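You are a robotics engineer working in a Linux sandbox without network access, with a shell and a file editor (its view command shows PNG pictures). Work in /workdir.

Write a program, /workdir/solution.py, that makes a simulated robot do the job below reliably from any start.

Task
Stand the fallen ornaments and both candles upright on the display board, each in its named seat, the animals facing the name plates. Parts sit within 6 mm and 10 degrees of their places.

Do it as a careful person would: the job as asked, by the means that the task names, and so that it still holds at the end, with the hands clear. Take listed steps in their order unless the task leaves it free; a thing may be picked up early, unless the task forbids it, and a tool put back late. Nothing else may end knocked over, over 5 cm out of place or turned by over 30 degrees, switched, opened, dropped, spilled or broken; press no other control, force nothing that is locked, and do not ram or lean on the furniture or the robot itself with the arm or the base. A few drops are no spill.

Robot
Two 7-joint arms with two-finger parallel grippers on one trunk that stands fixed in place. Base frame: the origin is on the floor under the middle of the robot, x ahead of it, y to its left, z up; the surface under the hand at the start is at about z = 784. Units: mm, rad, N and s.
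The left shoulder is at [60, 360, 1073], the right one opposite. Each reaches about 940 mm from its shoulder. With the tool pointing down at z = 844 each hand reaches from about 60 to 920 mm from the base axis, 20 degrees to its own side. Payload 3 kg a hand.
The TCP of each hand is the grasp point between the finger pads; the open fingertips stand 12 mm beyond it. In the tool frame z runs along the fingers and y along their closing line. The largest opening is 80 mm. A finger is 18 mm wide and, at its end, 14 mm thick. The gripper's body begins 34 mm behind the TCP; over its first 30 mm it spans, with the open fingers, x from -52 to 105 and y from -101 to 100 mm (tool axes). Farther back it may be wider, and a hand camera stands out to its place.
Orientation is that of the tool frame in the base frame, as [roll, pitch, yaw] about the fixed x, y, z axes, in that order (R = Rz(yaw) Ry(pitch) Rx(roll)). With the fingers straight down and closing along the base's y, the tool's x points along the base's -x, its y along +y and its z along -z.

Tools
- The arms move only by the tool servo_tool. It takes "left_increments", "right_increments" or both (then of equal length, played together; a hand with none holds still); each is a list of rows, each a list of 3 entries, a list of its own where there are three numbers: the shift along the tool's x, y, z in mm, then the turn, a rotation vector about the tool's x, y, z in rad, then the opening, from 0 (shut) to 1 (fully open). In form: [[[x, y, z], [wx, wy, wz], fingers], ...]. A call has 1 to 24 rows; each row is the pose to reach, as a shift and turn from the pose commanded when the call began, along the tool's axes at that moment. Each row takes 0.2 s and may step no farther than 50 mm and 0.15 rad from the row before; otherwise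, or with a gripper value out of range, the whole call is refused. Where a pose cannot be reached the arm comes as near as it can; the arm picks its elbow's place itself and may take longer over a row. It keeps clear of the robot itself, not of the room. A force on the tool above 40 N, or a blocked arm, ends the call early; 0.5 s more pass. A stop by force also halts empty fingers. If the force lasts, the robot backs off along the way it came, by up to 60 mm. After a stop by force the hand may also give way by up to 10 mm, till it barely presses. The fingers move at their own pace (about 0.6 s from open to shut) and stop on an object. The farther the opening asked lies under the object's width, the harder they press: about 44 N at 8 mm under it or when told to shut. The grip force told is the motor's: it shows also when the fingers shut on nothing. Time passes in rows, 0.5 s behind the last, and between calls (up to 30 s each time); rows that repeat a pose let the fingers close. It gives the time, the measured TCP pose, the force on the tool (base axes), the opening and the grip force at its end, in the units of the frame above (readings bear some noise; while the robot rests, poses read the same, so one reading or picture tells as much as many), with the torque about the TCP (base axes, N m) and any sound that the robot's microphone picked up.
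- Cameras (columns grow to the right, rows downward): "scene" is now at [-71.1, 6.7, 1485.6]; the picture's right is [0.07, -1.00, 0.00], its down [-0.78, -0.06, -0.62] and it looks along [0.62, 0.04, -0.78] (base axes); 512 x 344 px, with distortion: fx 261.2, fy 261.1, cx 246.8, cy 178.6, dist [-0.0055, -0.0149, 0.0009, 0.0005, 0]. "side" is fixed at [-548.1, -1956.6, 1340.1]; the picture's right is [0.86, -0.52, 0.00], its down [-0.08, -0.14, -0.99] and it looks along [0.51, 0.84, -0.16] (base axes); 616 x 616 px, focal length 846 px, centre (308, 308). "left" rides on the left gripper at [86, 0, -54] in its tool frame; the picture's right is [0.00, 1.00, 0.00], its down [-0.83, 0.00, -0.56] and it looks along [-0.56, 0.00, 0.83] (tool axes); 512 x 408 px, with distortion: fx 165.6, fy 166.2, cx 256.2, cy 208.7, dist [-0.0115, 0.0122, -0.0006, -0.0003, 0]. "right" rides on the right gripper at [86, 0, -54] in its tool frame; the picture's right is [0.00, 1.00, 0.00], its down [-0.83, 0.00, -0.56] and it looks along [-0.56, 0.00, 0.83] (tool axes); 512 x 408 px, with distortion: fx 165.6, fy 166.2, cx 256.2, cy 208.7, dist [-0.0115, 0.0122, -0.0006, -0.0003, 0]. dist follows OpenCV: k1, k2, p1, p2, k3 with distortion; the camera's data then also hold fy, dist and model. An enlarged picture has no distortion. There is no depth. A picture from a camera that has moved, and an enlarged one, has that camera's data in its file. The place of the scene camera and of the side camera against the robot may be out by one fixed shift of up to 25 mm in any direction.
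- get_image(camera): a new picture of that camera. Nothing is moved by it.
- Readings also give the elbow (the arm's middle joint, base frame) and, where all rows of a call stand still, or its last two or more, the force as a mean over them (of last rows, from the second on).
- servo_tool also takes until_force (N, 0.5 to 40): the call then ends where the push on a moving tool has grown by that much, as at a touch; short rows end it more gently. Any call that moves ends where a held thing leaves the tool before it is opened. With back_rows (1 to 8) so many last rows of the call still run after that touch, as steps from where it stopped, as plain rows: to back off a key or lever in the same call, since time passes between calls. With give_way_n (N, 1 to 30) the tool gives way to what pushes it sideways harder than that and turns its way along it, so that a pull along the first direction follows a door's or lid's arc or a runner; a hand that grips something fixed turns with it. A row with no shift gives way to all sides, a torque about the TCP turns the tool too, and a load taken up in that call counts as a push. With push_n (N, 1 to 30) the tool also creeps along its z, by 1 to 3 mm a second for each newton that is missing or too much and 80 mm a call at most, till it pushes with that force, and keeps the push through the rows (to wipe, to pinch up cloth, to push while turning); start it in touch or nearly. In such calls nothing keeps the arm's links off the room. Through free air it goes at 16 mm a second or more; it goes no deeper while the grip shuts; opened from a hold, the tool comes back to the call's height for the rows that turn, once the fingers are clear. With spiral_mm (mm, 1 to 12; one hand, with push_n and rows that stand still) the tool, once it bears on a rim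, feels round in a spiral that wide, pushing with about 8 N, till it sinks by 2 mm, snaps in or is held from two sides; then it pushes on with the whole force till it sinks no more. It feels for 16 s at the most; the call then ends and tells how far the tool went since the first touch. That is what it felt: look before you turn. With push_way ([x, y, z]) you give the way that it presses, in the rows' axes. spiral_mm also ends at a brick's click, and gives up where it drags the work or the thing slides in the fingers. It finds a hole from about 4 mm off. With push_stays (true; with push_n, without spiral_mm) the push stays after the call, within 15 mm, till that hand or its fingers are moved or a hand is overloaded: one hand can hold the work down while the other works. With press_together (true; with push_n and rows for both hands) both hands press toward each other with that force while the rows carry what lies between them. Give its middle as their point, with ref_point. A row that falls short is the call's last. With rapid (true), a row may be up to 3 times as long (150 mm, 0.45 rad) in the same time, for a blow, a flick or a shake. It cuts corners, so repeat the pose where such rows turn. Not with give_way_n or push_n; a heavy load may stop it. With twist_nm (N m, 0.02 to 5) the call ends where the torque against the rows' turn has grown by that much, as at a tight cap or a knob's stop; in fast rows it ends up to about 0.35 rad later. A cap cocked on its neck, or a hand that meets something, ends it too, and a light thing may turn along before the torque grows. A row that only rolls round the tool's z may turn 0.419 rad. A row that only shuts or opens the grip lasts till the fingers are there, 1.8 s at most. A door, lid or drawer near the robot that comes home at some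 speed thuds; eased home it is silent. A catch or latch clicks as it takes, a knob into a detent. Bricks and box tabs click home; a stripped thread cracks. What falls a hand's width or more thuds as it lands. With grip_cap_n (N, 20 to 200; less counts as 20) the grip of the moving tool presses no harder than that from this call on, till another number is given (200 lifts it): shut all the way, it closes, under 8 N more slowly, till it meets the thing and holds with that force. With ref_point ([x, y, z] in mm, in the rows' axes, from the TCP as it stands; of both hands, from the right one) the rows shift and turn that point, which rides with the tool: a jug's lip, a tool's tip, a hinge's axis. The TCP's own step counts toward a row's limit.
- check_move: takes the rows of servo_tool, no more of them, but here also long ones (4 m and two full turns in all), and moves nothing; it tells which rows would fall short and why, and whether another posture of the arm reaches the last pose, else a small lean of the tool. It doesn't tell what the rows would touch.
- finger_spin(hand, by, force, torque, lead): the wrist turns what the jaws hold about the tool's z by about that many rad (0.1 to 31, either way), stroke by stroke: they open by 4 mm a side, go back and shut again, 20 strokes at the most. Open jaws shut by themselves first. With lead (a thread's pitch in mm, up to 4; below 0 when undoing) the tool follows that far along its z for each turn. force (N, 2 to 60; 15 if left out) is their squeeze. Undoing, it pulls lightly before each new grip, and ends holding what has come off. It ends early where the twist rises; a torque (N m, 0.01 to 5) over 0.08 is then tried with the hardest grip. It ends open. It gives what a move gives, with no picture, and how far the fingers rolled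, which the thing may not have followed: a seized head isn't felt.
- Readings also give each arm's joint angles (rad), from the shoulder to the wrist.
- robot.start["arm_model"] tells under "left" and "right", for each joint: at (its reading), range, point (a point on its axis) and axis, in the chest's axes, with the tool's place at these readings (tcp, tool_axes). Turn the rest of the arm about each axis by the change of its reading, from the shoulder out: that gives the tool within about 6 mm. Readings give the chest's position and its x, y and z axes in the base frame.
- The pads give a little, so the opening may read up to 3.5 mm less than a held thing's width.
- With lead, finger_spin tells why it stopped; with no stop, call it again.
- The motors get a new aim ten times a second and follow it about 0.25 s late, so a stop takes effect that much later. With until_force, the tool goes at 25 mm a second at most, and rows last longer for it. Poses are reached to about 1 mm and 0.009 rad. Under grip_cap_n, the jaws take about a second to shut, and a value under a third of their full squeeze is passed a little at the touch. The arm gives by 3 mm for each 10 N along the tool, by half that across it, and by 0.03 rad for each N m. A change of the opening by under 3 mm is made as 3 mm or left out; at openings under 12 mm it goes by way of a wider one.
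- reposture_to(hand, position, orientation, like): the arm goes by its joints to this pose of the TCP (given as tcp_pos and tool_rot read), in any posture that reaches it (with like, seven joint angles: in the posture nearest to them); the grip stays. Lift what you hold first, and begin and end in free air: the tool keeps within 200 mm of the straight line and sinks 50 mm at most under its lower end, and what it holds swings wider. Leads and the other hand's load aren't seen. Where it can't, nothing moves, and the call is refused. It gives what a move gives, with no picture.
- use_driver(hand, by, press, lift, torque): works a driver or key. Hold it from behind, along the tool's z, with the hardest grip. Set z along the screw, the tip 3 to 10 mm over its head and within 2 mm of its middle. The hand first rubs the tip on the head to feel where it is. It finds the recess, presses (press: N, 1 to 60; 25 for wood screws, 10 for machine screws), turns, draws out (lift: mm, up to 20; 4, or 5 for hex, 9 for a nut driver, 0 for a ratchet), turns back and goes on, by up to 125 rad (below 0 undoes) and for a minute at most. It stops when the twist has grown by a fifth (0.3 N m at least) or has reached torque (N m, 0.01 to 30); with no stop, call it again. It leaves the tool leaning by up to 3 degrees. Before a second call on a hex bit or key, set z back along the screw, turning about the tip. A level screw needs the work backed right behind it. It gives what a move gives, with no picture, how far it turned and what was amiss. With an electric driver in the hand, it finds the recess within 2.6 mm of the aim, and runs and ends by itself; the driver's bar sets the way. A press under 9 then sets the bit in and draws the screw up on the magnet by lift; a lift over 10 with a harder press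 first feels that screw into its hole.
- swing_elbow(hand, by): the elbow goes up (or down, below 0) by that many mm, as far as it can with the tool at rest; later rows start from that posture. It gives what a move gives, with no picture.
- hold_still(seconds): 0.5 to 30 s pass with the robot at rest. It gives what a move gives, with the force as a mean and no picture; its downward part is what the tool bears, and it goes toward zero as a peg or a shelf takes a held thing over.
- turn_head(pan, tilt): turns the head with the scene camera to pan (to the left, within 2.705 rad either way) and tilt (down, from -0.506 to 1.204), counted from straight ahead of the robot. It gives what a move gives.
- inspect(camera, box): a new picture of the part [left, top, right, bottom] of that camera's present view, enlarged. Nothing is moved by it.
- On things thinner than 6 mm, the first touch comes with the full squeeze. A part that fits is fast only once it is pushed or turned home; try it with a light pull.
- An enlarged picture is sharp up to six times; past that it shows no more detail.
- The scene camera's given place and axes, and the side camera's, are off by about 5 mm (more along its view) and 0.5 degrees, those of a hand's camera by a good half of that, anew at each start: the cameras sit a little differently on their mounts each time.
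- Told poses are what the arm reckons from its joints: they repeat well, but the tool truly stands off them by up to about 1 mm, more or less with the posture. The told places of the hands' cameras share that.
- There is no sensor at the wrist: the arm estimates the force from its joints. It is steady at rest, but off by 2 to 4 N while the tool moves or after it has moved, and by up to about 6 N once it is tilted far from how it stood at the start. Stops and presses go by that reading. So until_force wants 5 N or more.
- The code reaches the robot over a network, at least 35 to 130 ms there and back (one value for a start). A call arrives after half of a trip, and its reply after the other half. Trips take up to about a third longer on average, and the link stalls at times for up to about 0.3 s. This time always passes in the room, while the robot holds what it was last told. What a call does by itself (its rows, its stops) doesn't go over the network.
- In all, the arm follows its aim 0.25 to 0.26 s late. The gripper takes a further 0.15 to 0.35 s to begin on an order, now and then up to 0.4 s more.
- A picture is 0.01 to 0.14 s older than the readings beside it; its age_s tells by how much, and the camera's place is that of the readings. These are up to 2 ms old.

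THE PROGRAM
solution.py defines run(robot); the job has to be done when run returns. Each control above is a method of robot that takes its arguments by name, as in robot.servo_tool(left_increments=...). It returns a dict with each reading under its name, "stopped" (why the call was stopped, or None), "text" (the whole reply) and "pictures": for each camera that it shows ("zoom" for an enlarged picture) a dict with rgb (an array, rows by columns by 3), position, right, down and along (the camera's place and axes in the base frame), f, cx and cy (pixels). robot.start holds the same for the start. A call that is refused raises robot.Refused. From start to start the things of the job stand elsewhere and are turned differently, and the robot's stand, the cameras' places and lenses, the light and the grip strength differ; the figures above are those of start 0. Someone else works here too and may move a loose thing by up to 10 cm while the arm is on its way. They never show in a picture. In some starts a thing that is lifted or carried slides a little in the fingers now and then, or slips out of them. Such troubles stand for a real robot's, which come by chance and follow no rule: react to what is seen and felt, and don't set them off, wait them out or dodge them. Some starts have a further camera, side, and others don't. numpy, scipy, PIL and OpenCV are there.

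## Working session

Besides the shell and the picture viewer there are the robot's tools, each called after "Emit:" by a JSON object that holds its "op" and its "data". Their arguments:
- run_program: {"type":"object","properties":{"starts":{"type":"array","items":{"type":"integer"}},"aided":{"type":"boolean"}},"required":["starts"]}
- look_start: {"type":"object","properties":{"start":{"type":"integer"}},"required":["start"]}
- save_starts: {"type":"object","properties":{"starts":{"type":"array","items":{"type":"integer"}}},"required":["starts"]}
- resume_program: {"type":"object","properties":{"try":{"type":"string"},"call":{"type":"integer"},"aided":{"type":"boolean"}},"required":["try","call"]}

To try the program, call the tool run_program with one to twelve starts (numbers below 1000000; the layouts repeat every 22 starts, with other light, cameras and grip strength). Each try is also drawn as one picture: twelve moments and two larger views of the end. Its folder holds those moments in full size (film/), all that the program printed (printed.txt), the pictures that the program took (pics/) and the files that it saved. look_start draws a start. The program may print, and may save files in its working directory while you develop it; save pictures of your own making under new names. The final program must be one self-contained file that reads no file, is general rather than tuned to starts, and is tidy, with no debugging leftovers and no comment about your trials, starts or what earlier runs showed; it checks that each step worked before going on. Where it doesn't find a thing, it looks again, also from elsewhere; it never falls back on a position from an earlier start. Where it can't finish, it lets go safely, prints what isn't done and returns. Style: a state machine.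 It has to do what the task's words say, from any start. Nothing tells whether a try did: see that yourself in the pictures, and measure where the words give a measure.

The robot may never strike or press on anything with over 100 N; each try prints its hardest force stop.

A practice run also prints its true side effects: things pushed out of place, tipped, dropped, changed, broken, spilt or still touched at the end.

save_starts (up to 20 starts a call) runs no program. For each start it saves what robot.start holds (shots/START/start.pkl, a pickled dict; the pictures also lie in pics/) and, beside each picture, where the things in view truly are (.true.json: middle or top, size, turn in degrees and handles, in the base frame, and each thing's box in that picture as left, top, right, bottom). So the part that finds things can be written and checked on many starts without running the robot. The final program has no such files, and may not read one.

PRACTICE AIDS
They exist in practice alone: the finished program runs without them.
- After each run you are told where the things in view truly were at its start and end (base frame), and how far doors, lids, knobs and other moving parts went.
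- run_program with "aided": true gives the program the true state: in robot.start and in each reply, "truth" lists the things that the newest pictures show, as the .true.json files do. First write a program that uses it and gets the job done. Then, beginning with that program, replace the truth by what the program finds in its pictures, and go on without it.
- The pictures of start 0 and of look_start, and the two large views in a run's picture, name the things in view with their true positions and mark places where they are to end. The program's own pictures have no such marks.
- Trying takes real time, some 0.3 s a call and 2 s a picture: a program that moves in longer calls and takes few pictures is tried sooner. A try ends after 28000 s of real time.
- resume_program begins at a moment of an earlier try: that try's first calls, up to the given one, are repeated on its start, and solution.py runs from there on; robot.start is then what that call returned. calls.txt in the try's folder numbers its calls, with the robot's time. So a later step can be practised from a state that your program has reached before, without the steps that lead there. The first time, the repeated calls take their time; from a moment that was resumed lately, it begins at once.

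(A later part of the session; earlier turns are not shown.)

```bash
cd /workdir; python3 - <<'E'
s=open('src/50_camera.py').read()
s=s.replace('''def camera_frame(picture):''','''# A tone is (brightness against the picture's median, redness, blueness), all logarithmic: mean and spread.
TABLE_TONE = np.array([0, 0.01, -0.11])
COLOURS = {
    "ochre": ((-0.3, 0.27, -0.75), (0.5, 0.08, 0.18)), "brown": ((-0.9, 0.43, -0.45), (0.4, 0.09, 0.13)),
    "gold": ((-0.1, 0.25, -0.68), (0.6, 0.12, 0.22)), "orange": ((-0.1, 0.76, -0.85), (0.5, 0.17, 0.2)),
    "green": ((-0.3, -0.42, -0.23), (0.45, 0.09, 0.09)), "slate": ((-0.35, -0.09, 0.05), (0.4, 0.045, 0.05)),
    "black": ((-1.3, -0.02, -0.02), (0.3, 0.07, 0.07)), "white": ((0.4, -0.04, -0.01), (0.45, 0.035, 0.04)),
    "grey": ((-0.4, -0.05, -0.01), (0.4, 0.035, 0.04)), "leaf": ((-0.7, -0.35, -0.6), (0.6, 0.2, 0.3))}
SURROUNDINGS = (
    ((0, 0.01, -0.1), (0.45, 0.035, 0.045)),      # table and tray
    ((-0.2, 0.22, -0.18), (0.4, 0.08, 0.07)),     # wood
    ((-0.4, -0.2, -0.12), (0.4, 0.06, 0.05)),     # felt
    ((0.5, 0.08, -0.32), (0.4, 0.05, 0.08)),      # name plates
    ((0, 0, -0.2), (1.5, 0.8, 0.8)))              # anything else


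def camera_frame(picture):''')
s=s.replace('''(red + green + blue) / 3, red - green, blue - green])
''','''(red + green + blue) / 3, red - green, blue - green])
        self.tints = {}

    def tint(self, colour):
        """The chance that each pixel shows this colour and not the surroundings."""
        def likelihood(mean, spread):
            return np.exp(-0.5 * (((tones - mean) / spread) ** 2).sum(2)) / np.prod(spread)

        if colour not in self.tints:
            tones = cv2.resize(self.tones, None, fx=0.5, fy=0.5, interpolation=cv2.INTER_AREA) - self.camera.cast
            tones[..., 0] -= np.median(tones[..., 0])
            tones = np.maximum(tones, (-1.4, -0.7, -0.9))
            own = likelihood(*COLOURS[colour])
            chance = own / (own + sum(likelihood(*other) for other in SURROUNDINGS))
            self.tints[colour] = cv2.resize(chance.astype(np.float32), tuple(self.size))
        return self.tints[colour]
''')
s=s.replace("        self.error = np.eye(4)\n        self.adopt","        self.error, self.cast = np.eye(4), np.zeros(3)\n        self.adopt")
open('src/50_camera.py','w').write(s)
s=open('src/35_shapes.py').read()
s=s.replace("def __init__(self, parts, signs, rests","def __init__(self, parts, sign, rests").replace("self.signs, self.grips, self.middle, self.folds = signs,","self.sign, self.grips, self.middle, self.folds = sign,")
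import re
s=re.sub(r'\n        \("(\w+)",\), ',r'\n        "\1", ',s).replace('"white", ((0, 0), (0, 84))','"leaf", ((0, 0), (0, 84))')
s=s.replace('''        self.least_width = (high - low).min()
''','''        self.least_width = (high - low).min()
        marked = np.vstack([self.foliage] + [spheres for colour, spheres in self.parts if colour == sign])
        self.sign_centre = np.average(marked[:, :3], 0, marked[:, 3] ** 2)
''')
s=s.replace('''    (roll, pitch) at which it can lie. A grip is a point, a closing line and what using it costs.''','''    (roll, pitch) at which it can lie; the sign is the colour that it is spotted by. A grip is a point,
    a closing line and what using it costs.''')
open('src/35_shapes.py','w').write(s)
s=open('dev/offline.py').read()
s=s.replace("s.error=np.eye(4);","s.error=np.eye(4); s.cast=np.zeros(3);")
open('dev/offline.py','w').write(s)
E
cat > src/54_finder.py <<'E'


# -------------------------------------------------------- finding the things

LYING_PLAY = np.array([30, 30, 2.5, 0.1, 0.1, 0.5])
HELD_PLAY = np.array([3, 0.6, 3, 0.05, 0.15, 0.03])


def fit(shape, guess, views, play, axes=np.eye(3), screens=(), reaches=(6, 4, 3, 2, 1.5, 1.2)):
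    """Moves a thing from the guess until its outline lies on the edges in the views.

    The play says how far it may be off along and about the given axes (mm, then rad).
    """
    pivot, frame, change = pose(axes, apply(guess, shape.centre)), guess, np.zeros(6)
    for reach in reaches:
        rows, wanted = [np.diag(1 / play)], [-change / play]
        for view in views:
            points, normals, _ = visible_outline(shape, frame, view, screens)
            if len(points) > 10:
                offsets, clearness = view.edges(points, normals, reach)
                weights = robust(offsets, clearness, reach, 40) / (0.3 if view.camera.hand else 1.0)
                rows.append(sensitivity(shifted(pivot, axes @ change[:3]), points, normals) * weights[:, None])
                wanted.append(offsets * weights)
        change += np.linalg.lstsq(np.vstack(rows), np.concatenate(wanted), rcond=None)[0]
        frame = pivot @ twist(change) @ inverse(pivot) @ guess
    return frame


def visible_outline(shape, frame, view, screens):
    if np.linalg.norm(apply(frame, shape.centre) - view.eye) < shape.radius + 5:
        return np.zeros((0, 3)), np.zeros((0, 3)), np.zeros(0, int)
    points, normals, parts = shape.outline(frame, view.eye)
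    leaves = move_balls(frame, shape.foliage)
    seen = view.sees(points, [*screens, leaves])
    return points[seen], normals[seen], parts[seen]


def agreement(shape, frame, view, screens=()):
    """How well the picture bears out a pose, from 0 to 1: by edges on the outline and by colour within it."""
    points, normals, parts = visible_outline(shape, frame, view, screens)
    if len(points) < 25:
        return 0.0
    offsets, clearness = view.edges(points, normals, 2.5)
    on_edges = np.mean(np.minimum(1, 1.5 * clearness) * np.exp(-0.5 * (offsets / 0.8) ** 2))
    if shape.sign == "leaf":
        leaves = apply(frame, shape.foliage[:, :3])
        leaves = leaves[view.sees(leaves)]
        coloured = min(1, 1.5 * view.sample(view.tint("leaf"), leaves[None]).mean()) if len(leaves) else on_edges
    else:
        signed = np.array([colour == shape.sign for colour, _ in shape.parts])[parts]
        across = points[signed, None] + normals[signed, None] * np.array([[-4], [-2], [3], [6]])
        coloured = (view.sample(view.tint(shape.sign), across) @ (0.5, 0.5, -0.4, -0.4)).mean() if signed.sum() > 5 else on_edges
    return float((0.65 * on_edges + 0.35 * coloured) * min(1, len(points) / 70))


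def spots(view, shape, count):
    """Sight lines to the places where the picture has most of the shape's sign colour."""
    size = 0.3 * view.focal * (150 if shape.sign == "leaf" else shape.least_width) / view.distance
    chance = cv2.GaussianBlur(cv2.resize(view.tint(shape.sign), None, fx=0.25, fy=0.25, interpolation=cv2.INTER_AREA), (0, 0), size / 4)
    peaks = np.argwhere((chance == ndimage.maximum_filter(chance, int(size) + 3)) & (chance > 0.15))
    peaks = peaks[np.argsort(-chance[tuple(peaks.T)])][:count]
    rays = np.column_stack([(peaks[:, ::-1] * 4 + 1.5 - view.middle) / view.focal, np.ones(len(peaks))])
    return unit(rays) @ view.frame[:3, :3].T


def slopes_doubled(image, full):
    """Edge directions with doubled angles, so that their sense does not count; edges of 'full' strength give 1."""
    across, down = (cv2.Sobel(image, cv2.CV_32F, *way).reshape(image.shape[:2] + (-1,)) / 8 for way in ((1, 0), (0, 1)))
    doubled = np.dstack([(across ** 2 - down ** 2).sum(2), (2 * across * down).sum(2)])
    return doubled / (np.linalg.norm(doubled, axis=2, keepdims=True) + full ** 2)


def sketch(shape, local, scale, half):
    """Draws the thing as seen along z: for each pixel, the number of the part that shows (0 for none)."""
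    corners = shape.silhouettes(local, 16)[0]
    pieces = [(one[:, 2].mean(), number + 1, one) for number, one in enumerate(corners)]
    circle = np.array([(math.cos(angle), math.sin(angle), 0) for angle in np.arange(10) * math.pi / 5])
    pieces += [(ball[2], len(corners) + 1, ball[:3] + circle * ball[3]) for ball in move_balls(local, shape.foliage)]
    drawing = np.zeros((2 * half + 1,) * 2, np.uint8)
    for _, number, one in sorted(pieces, key=lambda piece: -piece[0]):
        cv2.fillConvexPoly(drawing, ((one[:, :2] / one[:, 2:] * scale + half) * 8).astype(np.int32), number, shift=3)
    return drawing


def guesses(view, shape, ray, ground, screens, count=6):
    """The resting poses about a sight line whose sketches match the picture best."""
    def on_ray(frame, ray):
        sign = apply(frame, shape.sign_centre)
        return shifted(frame, view.eye + ray * (sign[2] - view.eye[2]) / ray[2] - sign)

    leafy = shape.sign == "leaf"
    cell_size, slack = (4.0, 20) if leafy else (2.0, 13)
    half = int((np.linalg.norm(shape.balls[:, :3] - shape.sign_centre, axis=1) + shape.balls[:, 3]).max() / cell_size) + 5
    sight, distance = looking(view.eye, view.eye + ray), (ground + (90 if leafy else 20) - view.eye[2]) / ray[2]
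    steps = np.arange(-half - slack, half + slack + 1) * cell_size
    plane = np.dstack([*np.meshgrid(steps, steps), np.full((len(steps),) * 2, distance)])
    plane = apply(sight, plane.reshape(-1, 3)).reshape(plane.shape)
    seen = view.sees(plane, screens).astype(np.float32)
    blur = max(0.5, 0.4 * cell_size * view.focal / distance)
    colours = [colour for colour, _ in shape.parts] + [shape.sign]
    tints = {colour: view.sample(cv2.GaussianBlur(view.tint(colour), (0, 0), blur), plane) for colour in set(colours)}
    gains = {colour: (tint - 0.35) * seen * (1 if colour == shape.sign else 0.4) for colour, tint in tints.items()}
    tones = view.sample(cv2.GaussianBlur(view.tones, (0, 0), blur), plane) * np.float32((1, 2.5, 2))
    slopes = slopes_doubled(tones, 0.06) * seen[..., None]
    numbers = {colour: np.array([False] + [one == colour for one in colours], np.float32) for colour in gains}
    found = []
    for rest in shape.rests:
        for yaw in range(0, 360 // (shape.folds if abs(rest[2, 2]) > 0.99 and not leafy else 1), 10):
            frame = on_ray(shape.resting(turn(Z, yaw) @ rest, Z * ground), ray)
            drawing = sketch(shape, inverse(sight) @ frame, distance / cell_size, half)
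            body = ((drawing > 0) & (drawing < len(colours))).astype(np.float32)
            contour = slopes_doubled(cv2.GaussianBlur(body, (0, 0), 0.9), 0.15)
            scores = cv2.matchTemplate(slopes, contour, cv2.TM_CCORR) * (6 if leafy else 1)
            for colour, gain in gains.items():
                scores += cv2.matchTemplate(gain, numbers[colour][drawing], cv2.TM_CCORR)
            row, column = np.unravel_index(scores.argmax(), scores.shape)
            found.append((scores.max(), on_ray(frame, plane[row + half, column + half] - view.eye)))
    chosen = []
    for _, frame in sorted(found, key=lambda one: -one[0]):
        if len(chosen) < count and all(np.greater(difference(frame, other, shape.centre), (8, 14)).any() for other in chosen):
            chosen.append(frame)
    return chosen
E
python3 - <<'E'
s=open('/workdir/src/50_camera.py').read()
s=s.replace('''    def pixels(self, points):''','''    @property
    def distance(self):
        """About how far off the table is in the middle of the picture."""
        return (self.eye[2] - TABLE_HEIGHT - 20) / max(-self.frame[2, 2], 0.4)

    def pixels(self, points):''')
open('/workdir/src/50_camera.py','w').write(s)
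s=open('/workdir/src/36_room.py').read()
s=s.replace("BOARD_HALF =","TABLE_HEIGHT = 784.0\nBOARD_HALF =")
open('/workdir/src/36_room.py','w').write(s)
E
cat > /tmp/a.py <<'E'
cams={n:OffCam(n) for n in('left','right')}
P,E=pickle.load(open('tools/poses0.pkl','rb'))
for n in cams: cams[n].error=E[n]
V=old_views('006_start0',cams)+old_views('007_start0',cams); ims=[];lab=[]
for v in V:
    for n,Ts in P.items():
        if n not in v.tag: continue
        s=SHAPES[n]
        for T in Ts:
            if not v.sees(apply(T,s.centre)[None])[0]: continue
            t=time.time(); rays=spots(v,s,3); t1=time.time()-t; want=unit(apply(T,s.sign_centre)-v.eye)
            if not len(rays): print(n,'no spot'); continue
            k=(rays@want).argmax(); scr=[move_balls(P['flowers'][0],SHAPES['flowers'].balls)] if n!='flowers' else []
            if rays[k][2]>-.15: continue
            G=guesses(v,s,rays[k],786,scr); t2=time.time()-t
            F=[fit(s,g,[v],LYING_PLAY,screens=scr) for g in G]; A=[agreement(s,f,v,scr) for f in F]; j=int(np.argmax(A))
            print(n,k,len(rays),'agree',np.array(A),'true %.2f'%agreement(s,T,v,scr),'err',np.array(difference(F[j],T,s.centre)),'t %.1f %.1f'%(t2,time.time()-t))
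            ims.append(draw(v,visible_outline(s,F[j],v,scr)[0],240)); lab.append('%s %.2f'%(n,A[j]))
grid(ims,7,'viz/m.png',None,lab)
E
tools/run.sh /tmp/a.py
```

```text
lion 0 1 agree [0.88 0.87 0.62 0.61 0.53 0.44] true 0.85 err [1.18 3.95] t 0.5 0.6
lion 0 2 agree [0.86 0.85 0.62 0.61 0.51 0.5 ] true 0.52 err [3.96 3.73] t 0.5 0.6
lion 0 2 agree [0.92 0.9  0.45 0.52 0.51 0.58] true 0.89 err [1.69 0.5 ] t 0.5 0.6
spray 0 1 agree [0.78 0.32 0.21 0.49 0.5  0.49] true 0.67 err [  9.08 176.57] t 0.2 0.3
spray 0 1 agree [0.69 0.58 0.55 0.25 0.55 0.59] true 0.67 err [  9.51 179.2 ] t 0.2 0.3
spray 0 1 agree [0.69 0.54 0.35 0.33 0.24 0.4 ] true 0.56 err [  6.16 175.52] t 0.2 0.3
panda 1 3 agree [0.83 0.83 0.41 0.38 0.44 0.49] true 0.82 err [0.16 0.41] t 0.5 0.6
panda 0 3 agree [0.78 0.78 0.46 0.56 0.56 0.55] true 0.76 err [0.59 0.4 ] t 0.5 0.6
rhino 0 1 agree [0.85 0.75 0.54 0.62 0.47 0.42] true 0.84 err [0.43 0.53] t 0.4 0.5
rhino 0 1 agree [0.87 0.55 0.46 0.54 0.42 0.42] true 0.83 err [1.89 0.55] t 0.4 0.5
rhino 0 2 agree [0.85 0.82 0.54 0.43 0.45 0.4 ] true 0.82 err [0.73 1.  ] t 0.4 0.5
tiger 0 2 agree [0.75 0.65 0.42 0.48 0.38 0.38] true 0.63 err [4.45 5.78] t 0.6 0.7
flowers 1 2 agree [0.49 0.3  0.46 0.29 0.   0.5 ] true 0.66 err [76.32 25.55] t 0.3 0.4
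tiger 0 2 agree [0.73 0.54 0.43 0.38 0.39 0.36] true 0.52 err [7.17 4.55] t 0.6 0.7
candle 0 2 agree [0.85 0.57 0.68 0.54 0.54 0.31] true 0.84 err [0.31 5.2 ] t 0.1 0.1
candle 1 2 agree [0.72 0.77 0.52 0.65 0.52 0.73] true 0.65 err [ 13.26 175.24] t 0.1 0.1
tiger 1 3 agree [0.66 0.49 0.48 0.43 0.33 0.41] true 0.54 err [3.25 4.66] t 0.6 0.7
flowers 1 2 agree [0.37 0.28 0.   0.34 0.4  0.17] true 0.72 err [296.7  129.16] t 0.3 0.4
tiger 0 3 agree [0.68 0.41 0.45 0.38 0.34 0.35] true 0.61 err [0.87 0.96] t 0.6 0.7
flowers 0 1 agree [0.48 0.49 0.46 0.35 0.43 0.16] true 0.63 err [21.72 10.42] t 0.7 0.8
candle 0 2 agree [0.82 0.56 0.4  0.61 0.45 0.46] true 0.73 err [6.3  9.76] t 0.1 0.1
candle 1 2 agree [0.82 0.61 0.49 0.39 0.55 0.47] true 0.70 err [ 13.56 177.82] t 0.1 0.1
tiger 0 1 agree [0.41 0.41 0.38 0.38 0.36 0.39] true 0.00 err [110.79 129.54] t 0.6 0.7
flowers 0 2 agree [0.54 0.43 0.51 0.35 0.47 0.39] true 0.54 err [18.42 32.31] t 1.7 1.8/tmp/all_2183.py:374: RuntimeWarning: invalid value encountered in sqrt
  reach = (along * depth + radii * np.sqrt(along ** 2 + depth ** 2 - radii ** 2)) / (depth ** 2 - radii ** 2)
/tmp/all_2183.py:1049: RuntimeWarning: invalid value encountered in cast
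  cv2.fillConvexPoly(drawing, ((one[:, :2] / one[:, 2:] * scale + half) * 8).astype(np.int32), number, shift=3)
```

View /workdir/viz/m.png

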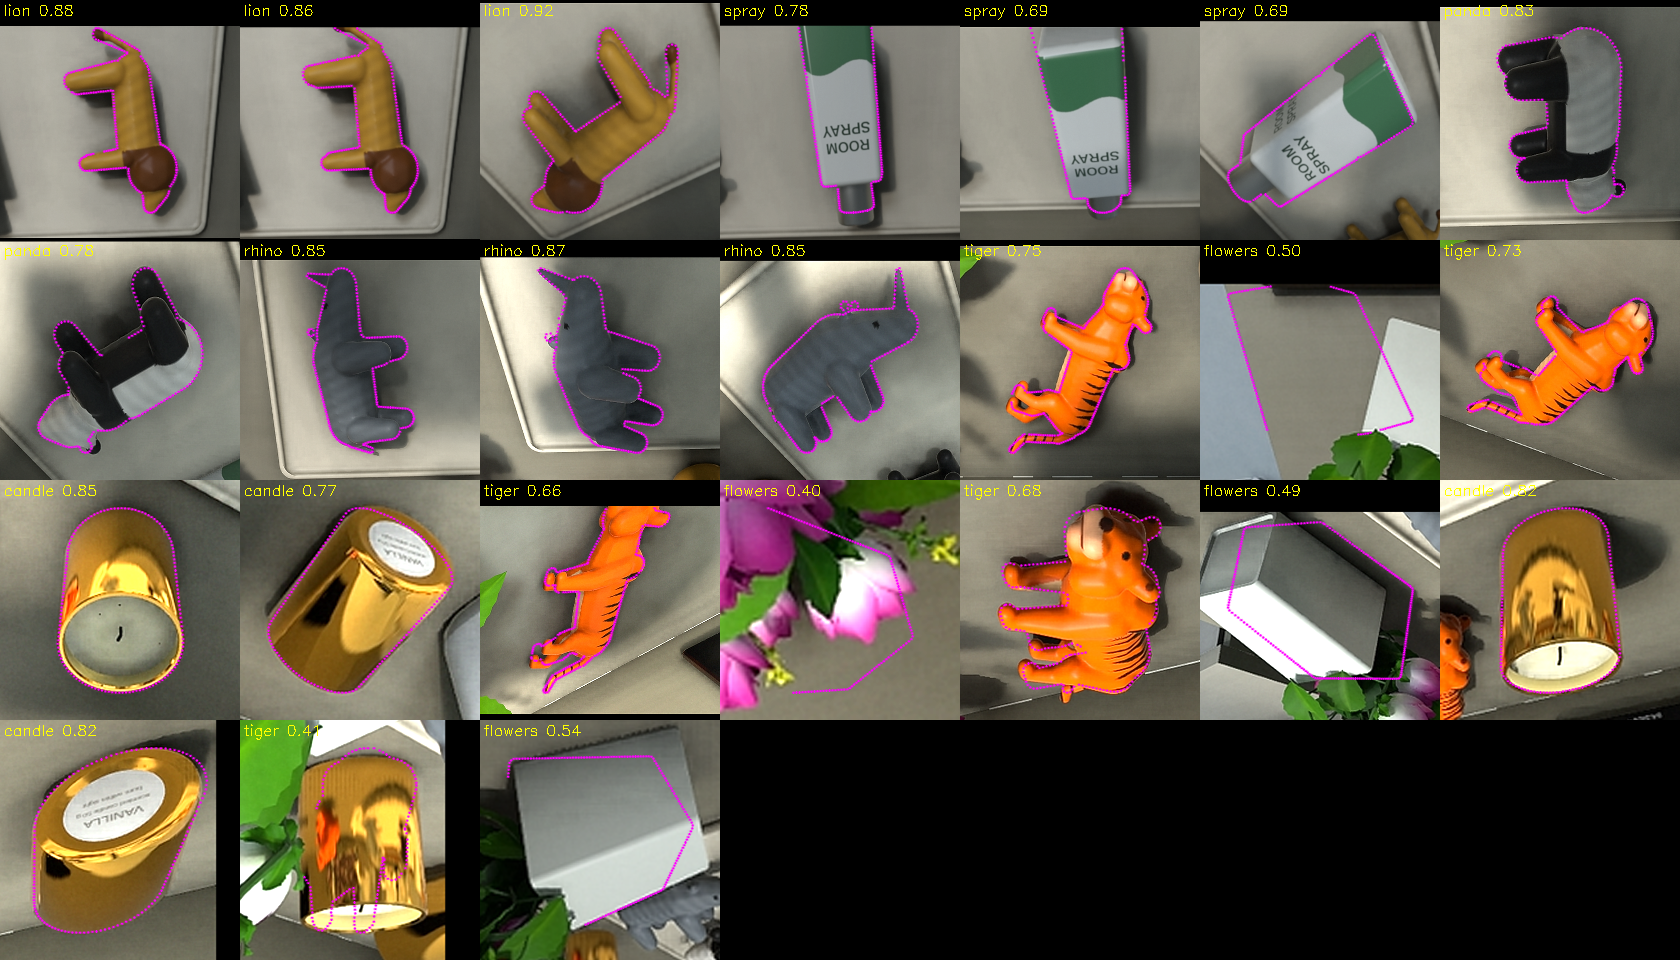

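```bash
cd /workdir; python3 - <<'E'
s=open('src/35_shapes.py').read()
s=s.replace("middle, folds=1, foliage=()):","middle, folds=1, foliage=(), discs=()):")
s=s.replace("        self.foliage = np","        self.discs = discs\n        self.foliage = np")
s=s.replace('''    a closing line and what using it costs.''','''    a closing line and what using it costs. A disc (z, radius, up or down) is a pale round face.''')
s=s.replace('''        return apply(sight, points[free]), unit(normals[side[free]]) @ sight[:3, :3].T, part[free]
''','''        pieces = [(apply(sight, points[free]), unit(normals[side[free]]) @ sight[:3, :3].T, part[free])]
        for rim in self.disc_rims(frame, eye):
            across = unit(np.cross(np.roll(rim, -1, 0) - np.roll(rim, 1, 0), rim - eye))
            pieces.append((rim, across, np.full(len(rim), len(self.parts))))
        return [np.concatenate(column) for column in zip(*pieces)]

    def disc_rims(self, frame, eye):
        """The rims of the discs that face the eye."""
        own = apply(inverse(frame), eye)
        return [apply(frame, self.ring((radius, 0, z, 0), ROUND, 48)[:, :3])
                for z, radius, facing in self.discs if unit(own - Z * z)[2] * facing > 0.2]
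''')
s=s.replace("+ [((0, 0, 31), Z, 1.0)], (0, 0, 29), folds=24),","+ [((0, 0, 31), Z, 1.0)], (0, 0, 29), folds=24, discs=((0, 15.5, -1), (61.5, 23.8, 1))),")
s=s.replace('''        ("green", SQUARE, [(15.5, 0, 2.5, 2.5), (15.5, 0, 30.0, 2.5)]),''','''        ("white", SQUARE, [(16.0, 0, 1.5, 1.5), (16.5, 0, 2.5, 1.5)]),
        ("green", SQUARE, [(15.5, 0, 5.5, 2.5), (15.5, 0, 30.0, 2.5)]),''')
s=s.replace("        layers = np.linspace(bottom, top, 2 +","        if top[2] < bottom[2]:\n            return np.zeros((0, 4))\n        layers = np.linspace(bottom, top, 2 +")
s=s.replace('''        along, depth = centres[:, :2] @ ways.T, centres[:, 2:]''','''        along, depth = centres[:, :2] @ ways.T, np.maximum(centres[:, 2:], radii + 1)''')
s=s.rstrip()+'''

# The air freshener at the back is no part of the job, but the hands must keep clear of it.
FRESHENER = Shape([("white", SQUARE, [(17, 0, 10, 20), (14, 0, 192, 20)])], "white", ((0, 0),), [], (0, 0, 100), folds=4)
'''
open('src/35_shapes.py','w').write(s)
s=open('src/54_finder.py').read()
s=s.replace('''        signed = np.array([colour == shape.sign for colour, _ in shape.parts])[parts]''','''        signed = np.array([colour == shape.sign for colour, _ in shape.parts] + [False])[parts]''')
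s=s.replace('''    circle = np.array(''','''    pieces += [(0, len(corners) + 2, rim) for rim in shape.disc_rims(local, np.zeros(3))]
    circle = np.array(''')
s=s.replace('''        cv2.fillConvexPoly(drawing, ((one[:, :2] / one[:, 2:] * scale + half) * 8).astype(np.int32), number, shift=3)''','''        pixels = one[:, :2] / np.maximum(one[:, 2:], 5) * scale + half
        cv2.fillConvexPoly(drawing, (pixels * 8).astype(np.int32), number, shift=3)''')
s=s.replace('''[shape.sign]
    tints''','''[shape.sign] + ["pale"] * bool(shape.discs)
    tints''')
s=s.replace("body = ((drawing > 0) & (drawing < len(colours))).astype(np.float32)","body = ((drawing > 0) & (drawing != len(shape.parts) + 1)).astype(np.float32)")
open('src/54_finder.py','w').write(s)
s=open('src/50_camera.py').read()
s=s.replace('''(0.6, 0.2, 0.3))}''','''(0.6, 0.2, 0.3)),
    "pale": ((0.5, 0.01, -0.1), (0.4, 0.06, 0.12))}''')
open('src/50_camera.py','w').write(s)
E
cat > src/60_cell.py <<'E'


# ------------------------------------------------------- what the robot knows

class Thing:
    """One thing of the job. Its pose is None while it is held or has not been found."""

    def __init__(self, name, shape):
        self.name, self.shape = name, shape
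        self.pose = None
        self.last_seen = None
        self.seat = None
        self.picks = 0

    @property
    def balls(self):
        return move_balls(self.pose, self.shape.balls)

    @property
    def centre(self):
        return apply(self.pose, self.shape.centre)

    @property
    def upright(self):
        return self.pose[2, 2] > math.cos(12 * DEG)


class Cell:
    """The robot with its latest readings, and the places of everything round it."""

    def __init__(self, robot):
        self.robot, self.readings = robot, dict(robot.start)
        self.hands = {name: Hand(self, name) for name in HANDS}
        self.cameras = {name: Camera(self, name) for name in HANDS + ("scene",)}
        self.things = [Thing(seat.name, SHAPES[seat.name]) for seat in SEATS]
        self.freshener = Thing("air freshener", FRESHENER)
        self.board = None

    def call(self, control, **arguments):
        try:
            reply = getattr(self.robot, control)(**arguments)
        except self.robot.Refused as refusal:
            raise Trouble(f"{control} was refused: {refusal}") from None
        self.readings.update(reply)
        return reply

    @property
    def table_height(self):
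        return self.board[2, 3] - BOARD_THICKNESS

    def placed(self, without=()):
        return [thing for thing in self.things + [self.freshener] if thing.pose is not None and thing not in without]

    def screens(self, thing=None):
        return [other.balls for other in self.placed([thing])]

    def obstacles(self, hand=None, without=(), extra=((), ())):
        """The room and the placed things, and for a given hand the other arm as it stands."""
        boxes = [(self.board, low, high) for low, high in FURNITURE] + [(np.eye(4), *ROBOT_STAND), *extra[0]]
        balls = [thing.balls for thing in self.placed(without)] + list(extra[1])
        if self.freshener.pose is None:
            boxes.append((self.board, *BEHIND_BOARD))
        if hand:
            other_boxes, other_balls = hand.other.solid()
            boxes, balls = boxes + other_boxes, balls + other_balls
        return Obstacles(boxes, balls)
E
python3 - <<'E'
s=open('/workdir/src/36_room.py').read()
a=s.index("ROBOT_BODY"); b=s.index("\n\nclass Seat")
s=s[:a]+'''BEHIND_BOARD = ((70, -480, -20), (417, 385, 205))
ROBOT_STAND = ((-400, -500, 0), (170, 500, 742))                              # in the base frame
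'''+s[b:]
open('/workdir/src/36_room.py','w').write(s)
E
tools/run.sh /tmp/a.py | grep -E "spray|candle"
```

```text
spray 0 1 agree [0.78 0.31 0.21 0.48 0.51 0.4 ] true 0.66 err [  8.97 176.6 ] t 0.2 0.3
spray 0 1 agree [0.7  0.38 0.5  0.57 0.34 0.52] true 0.70 err [  7.2  179.22] t 0.2 0.3
spray 0 1 agree [0.62 0.59 0.26 0.3  0.26 0.25] true 0.53 err [  6.3 175.4] t 0.2 0.3
candle 0 2 agree [0.8  0.61 0.51 0.28 0.51 0.26] true 0.77 err [1.83 2.47] t 0.1 0.2
candle 1 2 agree [0.9  0.63 0.64 0.68 0.44 0.4 ] true 0.71 err [5.81 1.98] t 0.1 0.2
candle 0 2 agree [0.8  0.46 0.51 0.42 0.37 0.33] true 0.71 err [5.74 2.63] t 0.1 0.2
candle 1 2 agree [0.83 0.74 0.6  0.28 0.76 0.33] true 0.69 err [5.7  4.57] t 0.1 0.2
```

```bash
cd /workdir; cat > /tmp/a.py <<'E'
P,E=pickle.load(open('tools/poses0.pkl','rb')); T=P['flowers'][0]; s=SHAPES['flowers']
B=pose(None,(518,-35,801)); O=Obstacles([(B,a,b) for a,b in FURNITURE],[]); G=Gripper.at(80)
seat=B@pose(turn(Z,90),(SEAT_X,-297.3,-6))
print(six(T))
for x in (0,-8,-14,-18):
  for z in (30,38,46,54):
    o=[]
    for phi in (-20,-10,-5,0,5,10,15,20,30):
        g=backed(tool_pose((x,0,z),(math.cos(phi*DEG),0,math.sin(phi*DEG)),Y),3)
        if g[2,0]>0: g=g@pose(turn(Z,180))
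        b=move_balls(inverse(g),s.foliage); own=(G.boxes.distance(b[:,:3])-b[:,3]).min()
        f=lambda t:O.boxes.distance(apply(t,G.fine_points[:,:3])).min()
        o.append('%3d/%3d/%3d/%3d'%(own,f(T@g),f(seat@g),f(shifted(seat,Z*12)@g)))
    print('%3d %d'%(x,z),' | '.join(o))
E
tools/run.sh /tmp/a.py
```

```text
[ 623.12 -248.27  812.27   -3.     84.3   -17.72]
  0 30 -28/ 20/  0/  0 | -24/ 21/ -5/ -9 | -17/ 21/ -8/-11 | -11/ 21/ -3/-14 |  -5/ 20/ -7/ -9 |   0/ 19/ -7/-13 |   4/ 19/ -9/-13 |   9/ 16/ -9/-14 |  18/ -1/-16/-15
  0 38 -35/ 20/  0/  0 | -28/ 22/ -8/-11 | -25/ 22/-10/-15 | -19/ 21/-10/-14 | -13/ 21/ -9/-15 |  -7/ 20/-10/-16 |  -2/ 20/-12/-16 |   1/ 17/-13/-16 |  10/  0/-14/-15
  0 46 -43/ 21/  0/  0 | -32/ 22/-11/-13 | -28/ 23/-13/-14 | -27/ 22/-14/-14 | -21/ 22/-13/-15 | -15/ 21/-13/-15 | -10/ 20/-15/-15 |  -5/ 18/-16/-15 |   2/  0/-15/-16
  0 54 -50/ 22/  0/  6 | -40/ 23/-13/ -7 | -35/ 24/-14/-13 | -31/ 23/-14/-15 | -28/ 22/-15/-14 | -23/ 22/-15/-14 | -18/ 21/-15/-15 | -13/ 19/-15/-16 |  -5/  1/-15/-16
 -8 30 -28/ 27/  8/  8 | -22/ 29/  0/ -3 | -16/ 29/ -2/ -7 | -11/ 29/ -2/ -9 |  -5/ 28/ -1/ -9 |  -1/ 27/ -2/ -8 |   2/ 27/ -4/ -8 |   7/ 24/ -7/-10 |  18/  6/-16/-11
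 -8 38 -33/ 28/  8/  8 | -28/ 30/ -3/ -5 | -24/ 30/ -5/-10 | -19/ 29/ -6/-12 | -13/ 29/ -5/-13 |  -9/ 28/ -5/-13 |  -4/ 28/ -8/-11 |   0/ 25/ -8/-14 |  10/  7/-11/-15
 -8 46 -40/ 29/  8/  8 | -31/ 30/ -5/ -5 | -28/ 31/ -7/-12 | -27/ 30/-10/-14 | -21/ 29/-12/-15 | -16/ 29/ -9/-15 | -12/ 28/-11/-15 |  -8/ 26/-12/-15 |   2/  8/-15/-16
 -8 54 -48/ 30/  8/ 10 | -39/ 31/ -5/ -5 | -34/ 32/-10/-10 | -29/ 31/-14/-15 | -28/ 30/-15/-14 | -24/ 30/-15/-14 | -20/ 29/-15/-15 | -16/ 27/-15/-16 |  -5/  9/-15/-16
-14 30 -28/ 33/ 12/ 14 | -21/ 35/  4/  0 | -16/ 35/  0/ -2 | -11/ 35/  0/ -6 |  -6/ 34/  2/ -6 |  -2/ 33/  0/ -5 |   2/ 33/ -1/ -5 |   7/ 30/ -5/ -8 |  19/ 12/-13/ -9
-14 38 -31/ 34/ 14/ 14 | -28/ 36/  0/  0 | -24/ 36/ -1/ -6 | -19/ 35/ -3/ -8 | -14/ 35/ -5/-10 | -10/ 34/ -2/-13 |  -5/ 34/ -4/ -9 |   0/ 31/ -4/-11 |  11/ 13/ -8/-13
-14 46 -38/ 35/ 14/ 14 | -30/ 36/  0/  0 | -28/ 37/ -4/ -6 | -27/ 36/ -6/-11 | -22/ 35/ -9/-14 | -18/ 35/ -9/-15 | -13/ 34/ -7/-15 |  -8/ 32/ -8/-15 |   3/ 14/-11/-16
-14 54 -46/ 36/ 14/ 15 | -37/ 37/  0/  0 | -32/ 38/ -6/ -6 | -28/ 37/-10/-14 | -28/ 36/-13/-14 | -25/ 36/-13/-14 | -21/ 35/-13/-15 | -15/ 33/-12/-16 |  -3/ 15/-15/-16
-18 30 -28/ 37/ 12/ 18 | -21/ 39/  7/  4 | -15/ 39/  4/  0 | -11/ 39/  1/ -2 |  -6/ 38/  2/ -5 |  -2/ 37/  4/ -5 |   2/ 37/  0/ -3 |   8/ 34/ -4/ -4 |  20/ 16/-13/ -7
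-18 38 -29/ 38/ 18/ 18 | -28/ 40/  4/  4 | -23/ 40/  1/ -2 | -19/ 39/ -2/ -6 | -14/ 39/ -2/ -9 | -10/ 38/ -1/ -9 |  -5/ 38/ -1/ -9 |   0/ 35/ -4/ -8 |  12/ 17/ -8/-11
-18 46 -37/ 39/ 18/ 18 | -28/ 40/  4/  4 | -28/ 41/ -2/ -2 | -27/ 40/ -4/-10 | -22/ 39/ -6/-12 | -18/ 39/ -9/-14 | -12/ 38/ -5/-15 |  -6/ 36/ -7/-14 |   5/ 18/ -9/-16
-18 54 -44/ 40/ 18/ 19 | -35/ 41/  4/  4 | -30/ 42/ -2/ -2 | -28/ 41/ -7/-10 | -26/ 40/-10/-14 | -22/ 40/-13/-14 | -17/ 39/-13/-15 | -12/ 37/-11/-16 |  -1/ 19/-14/-16
```

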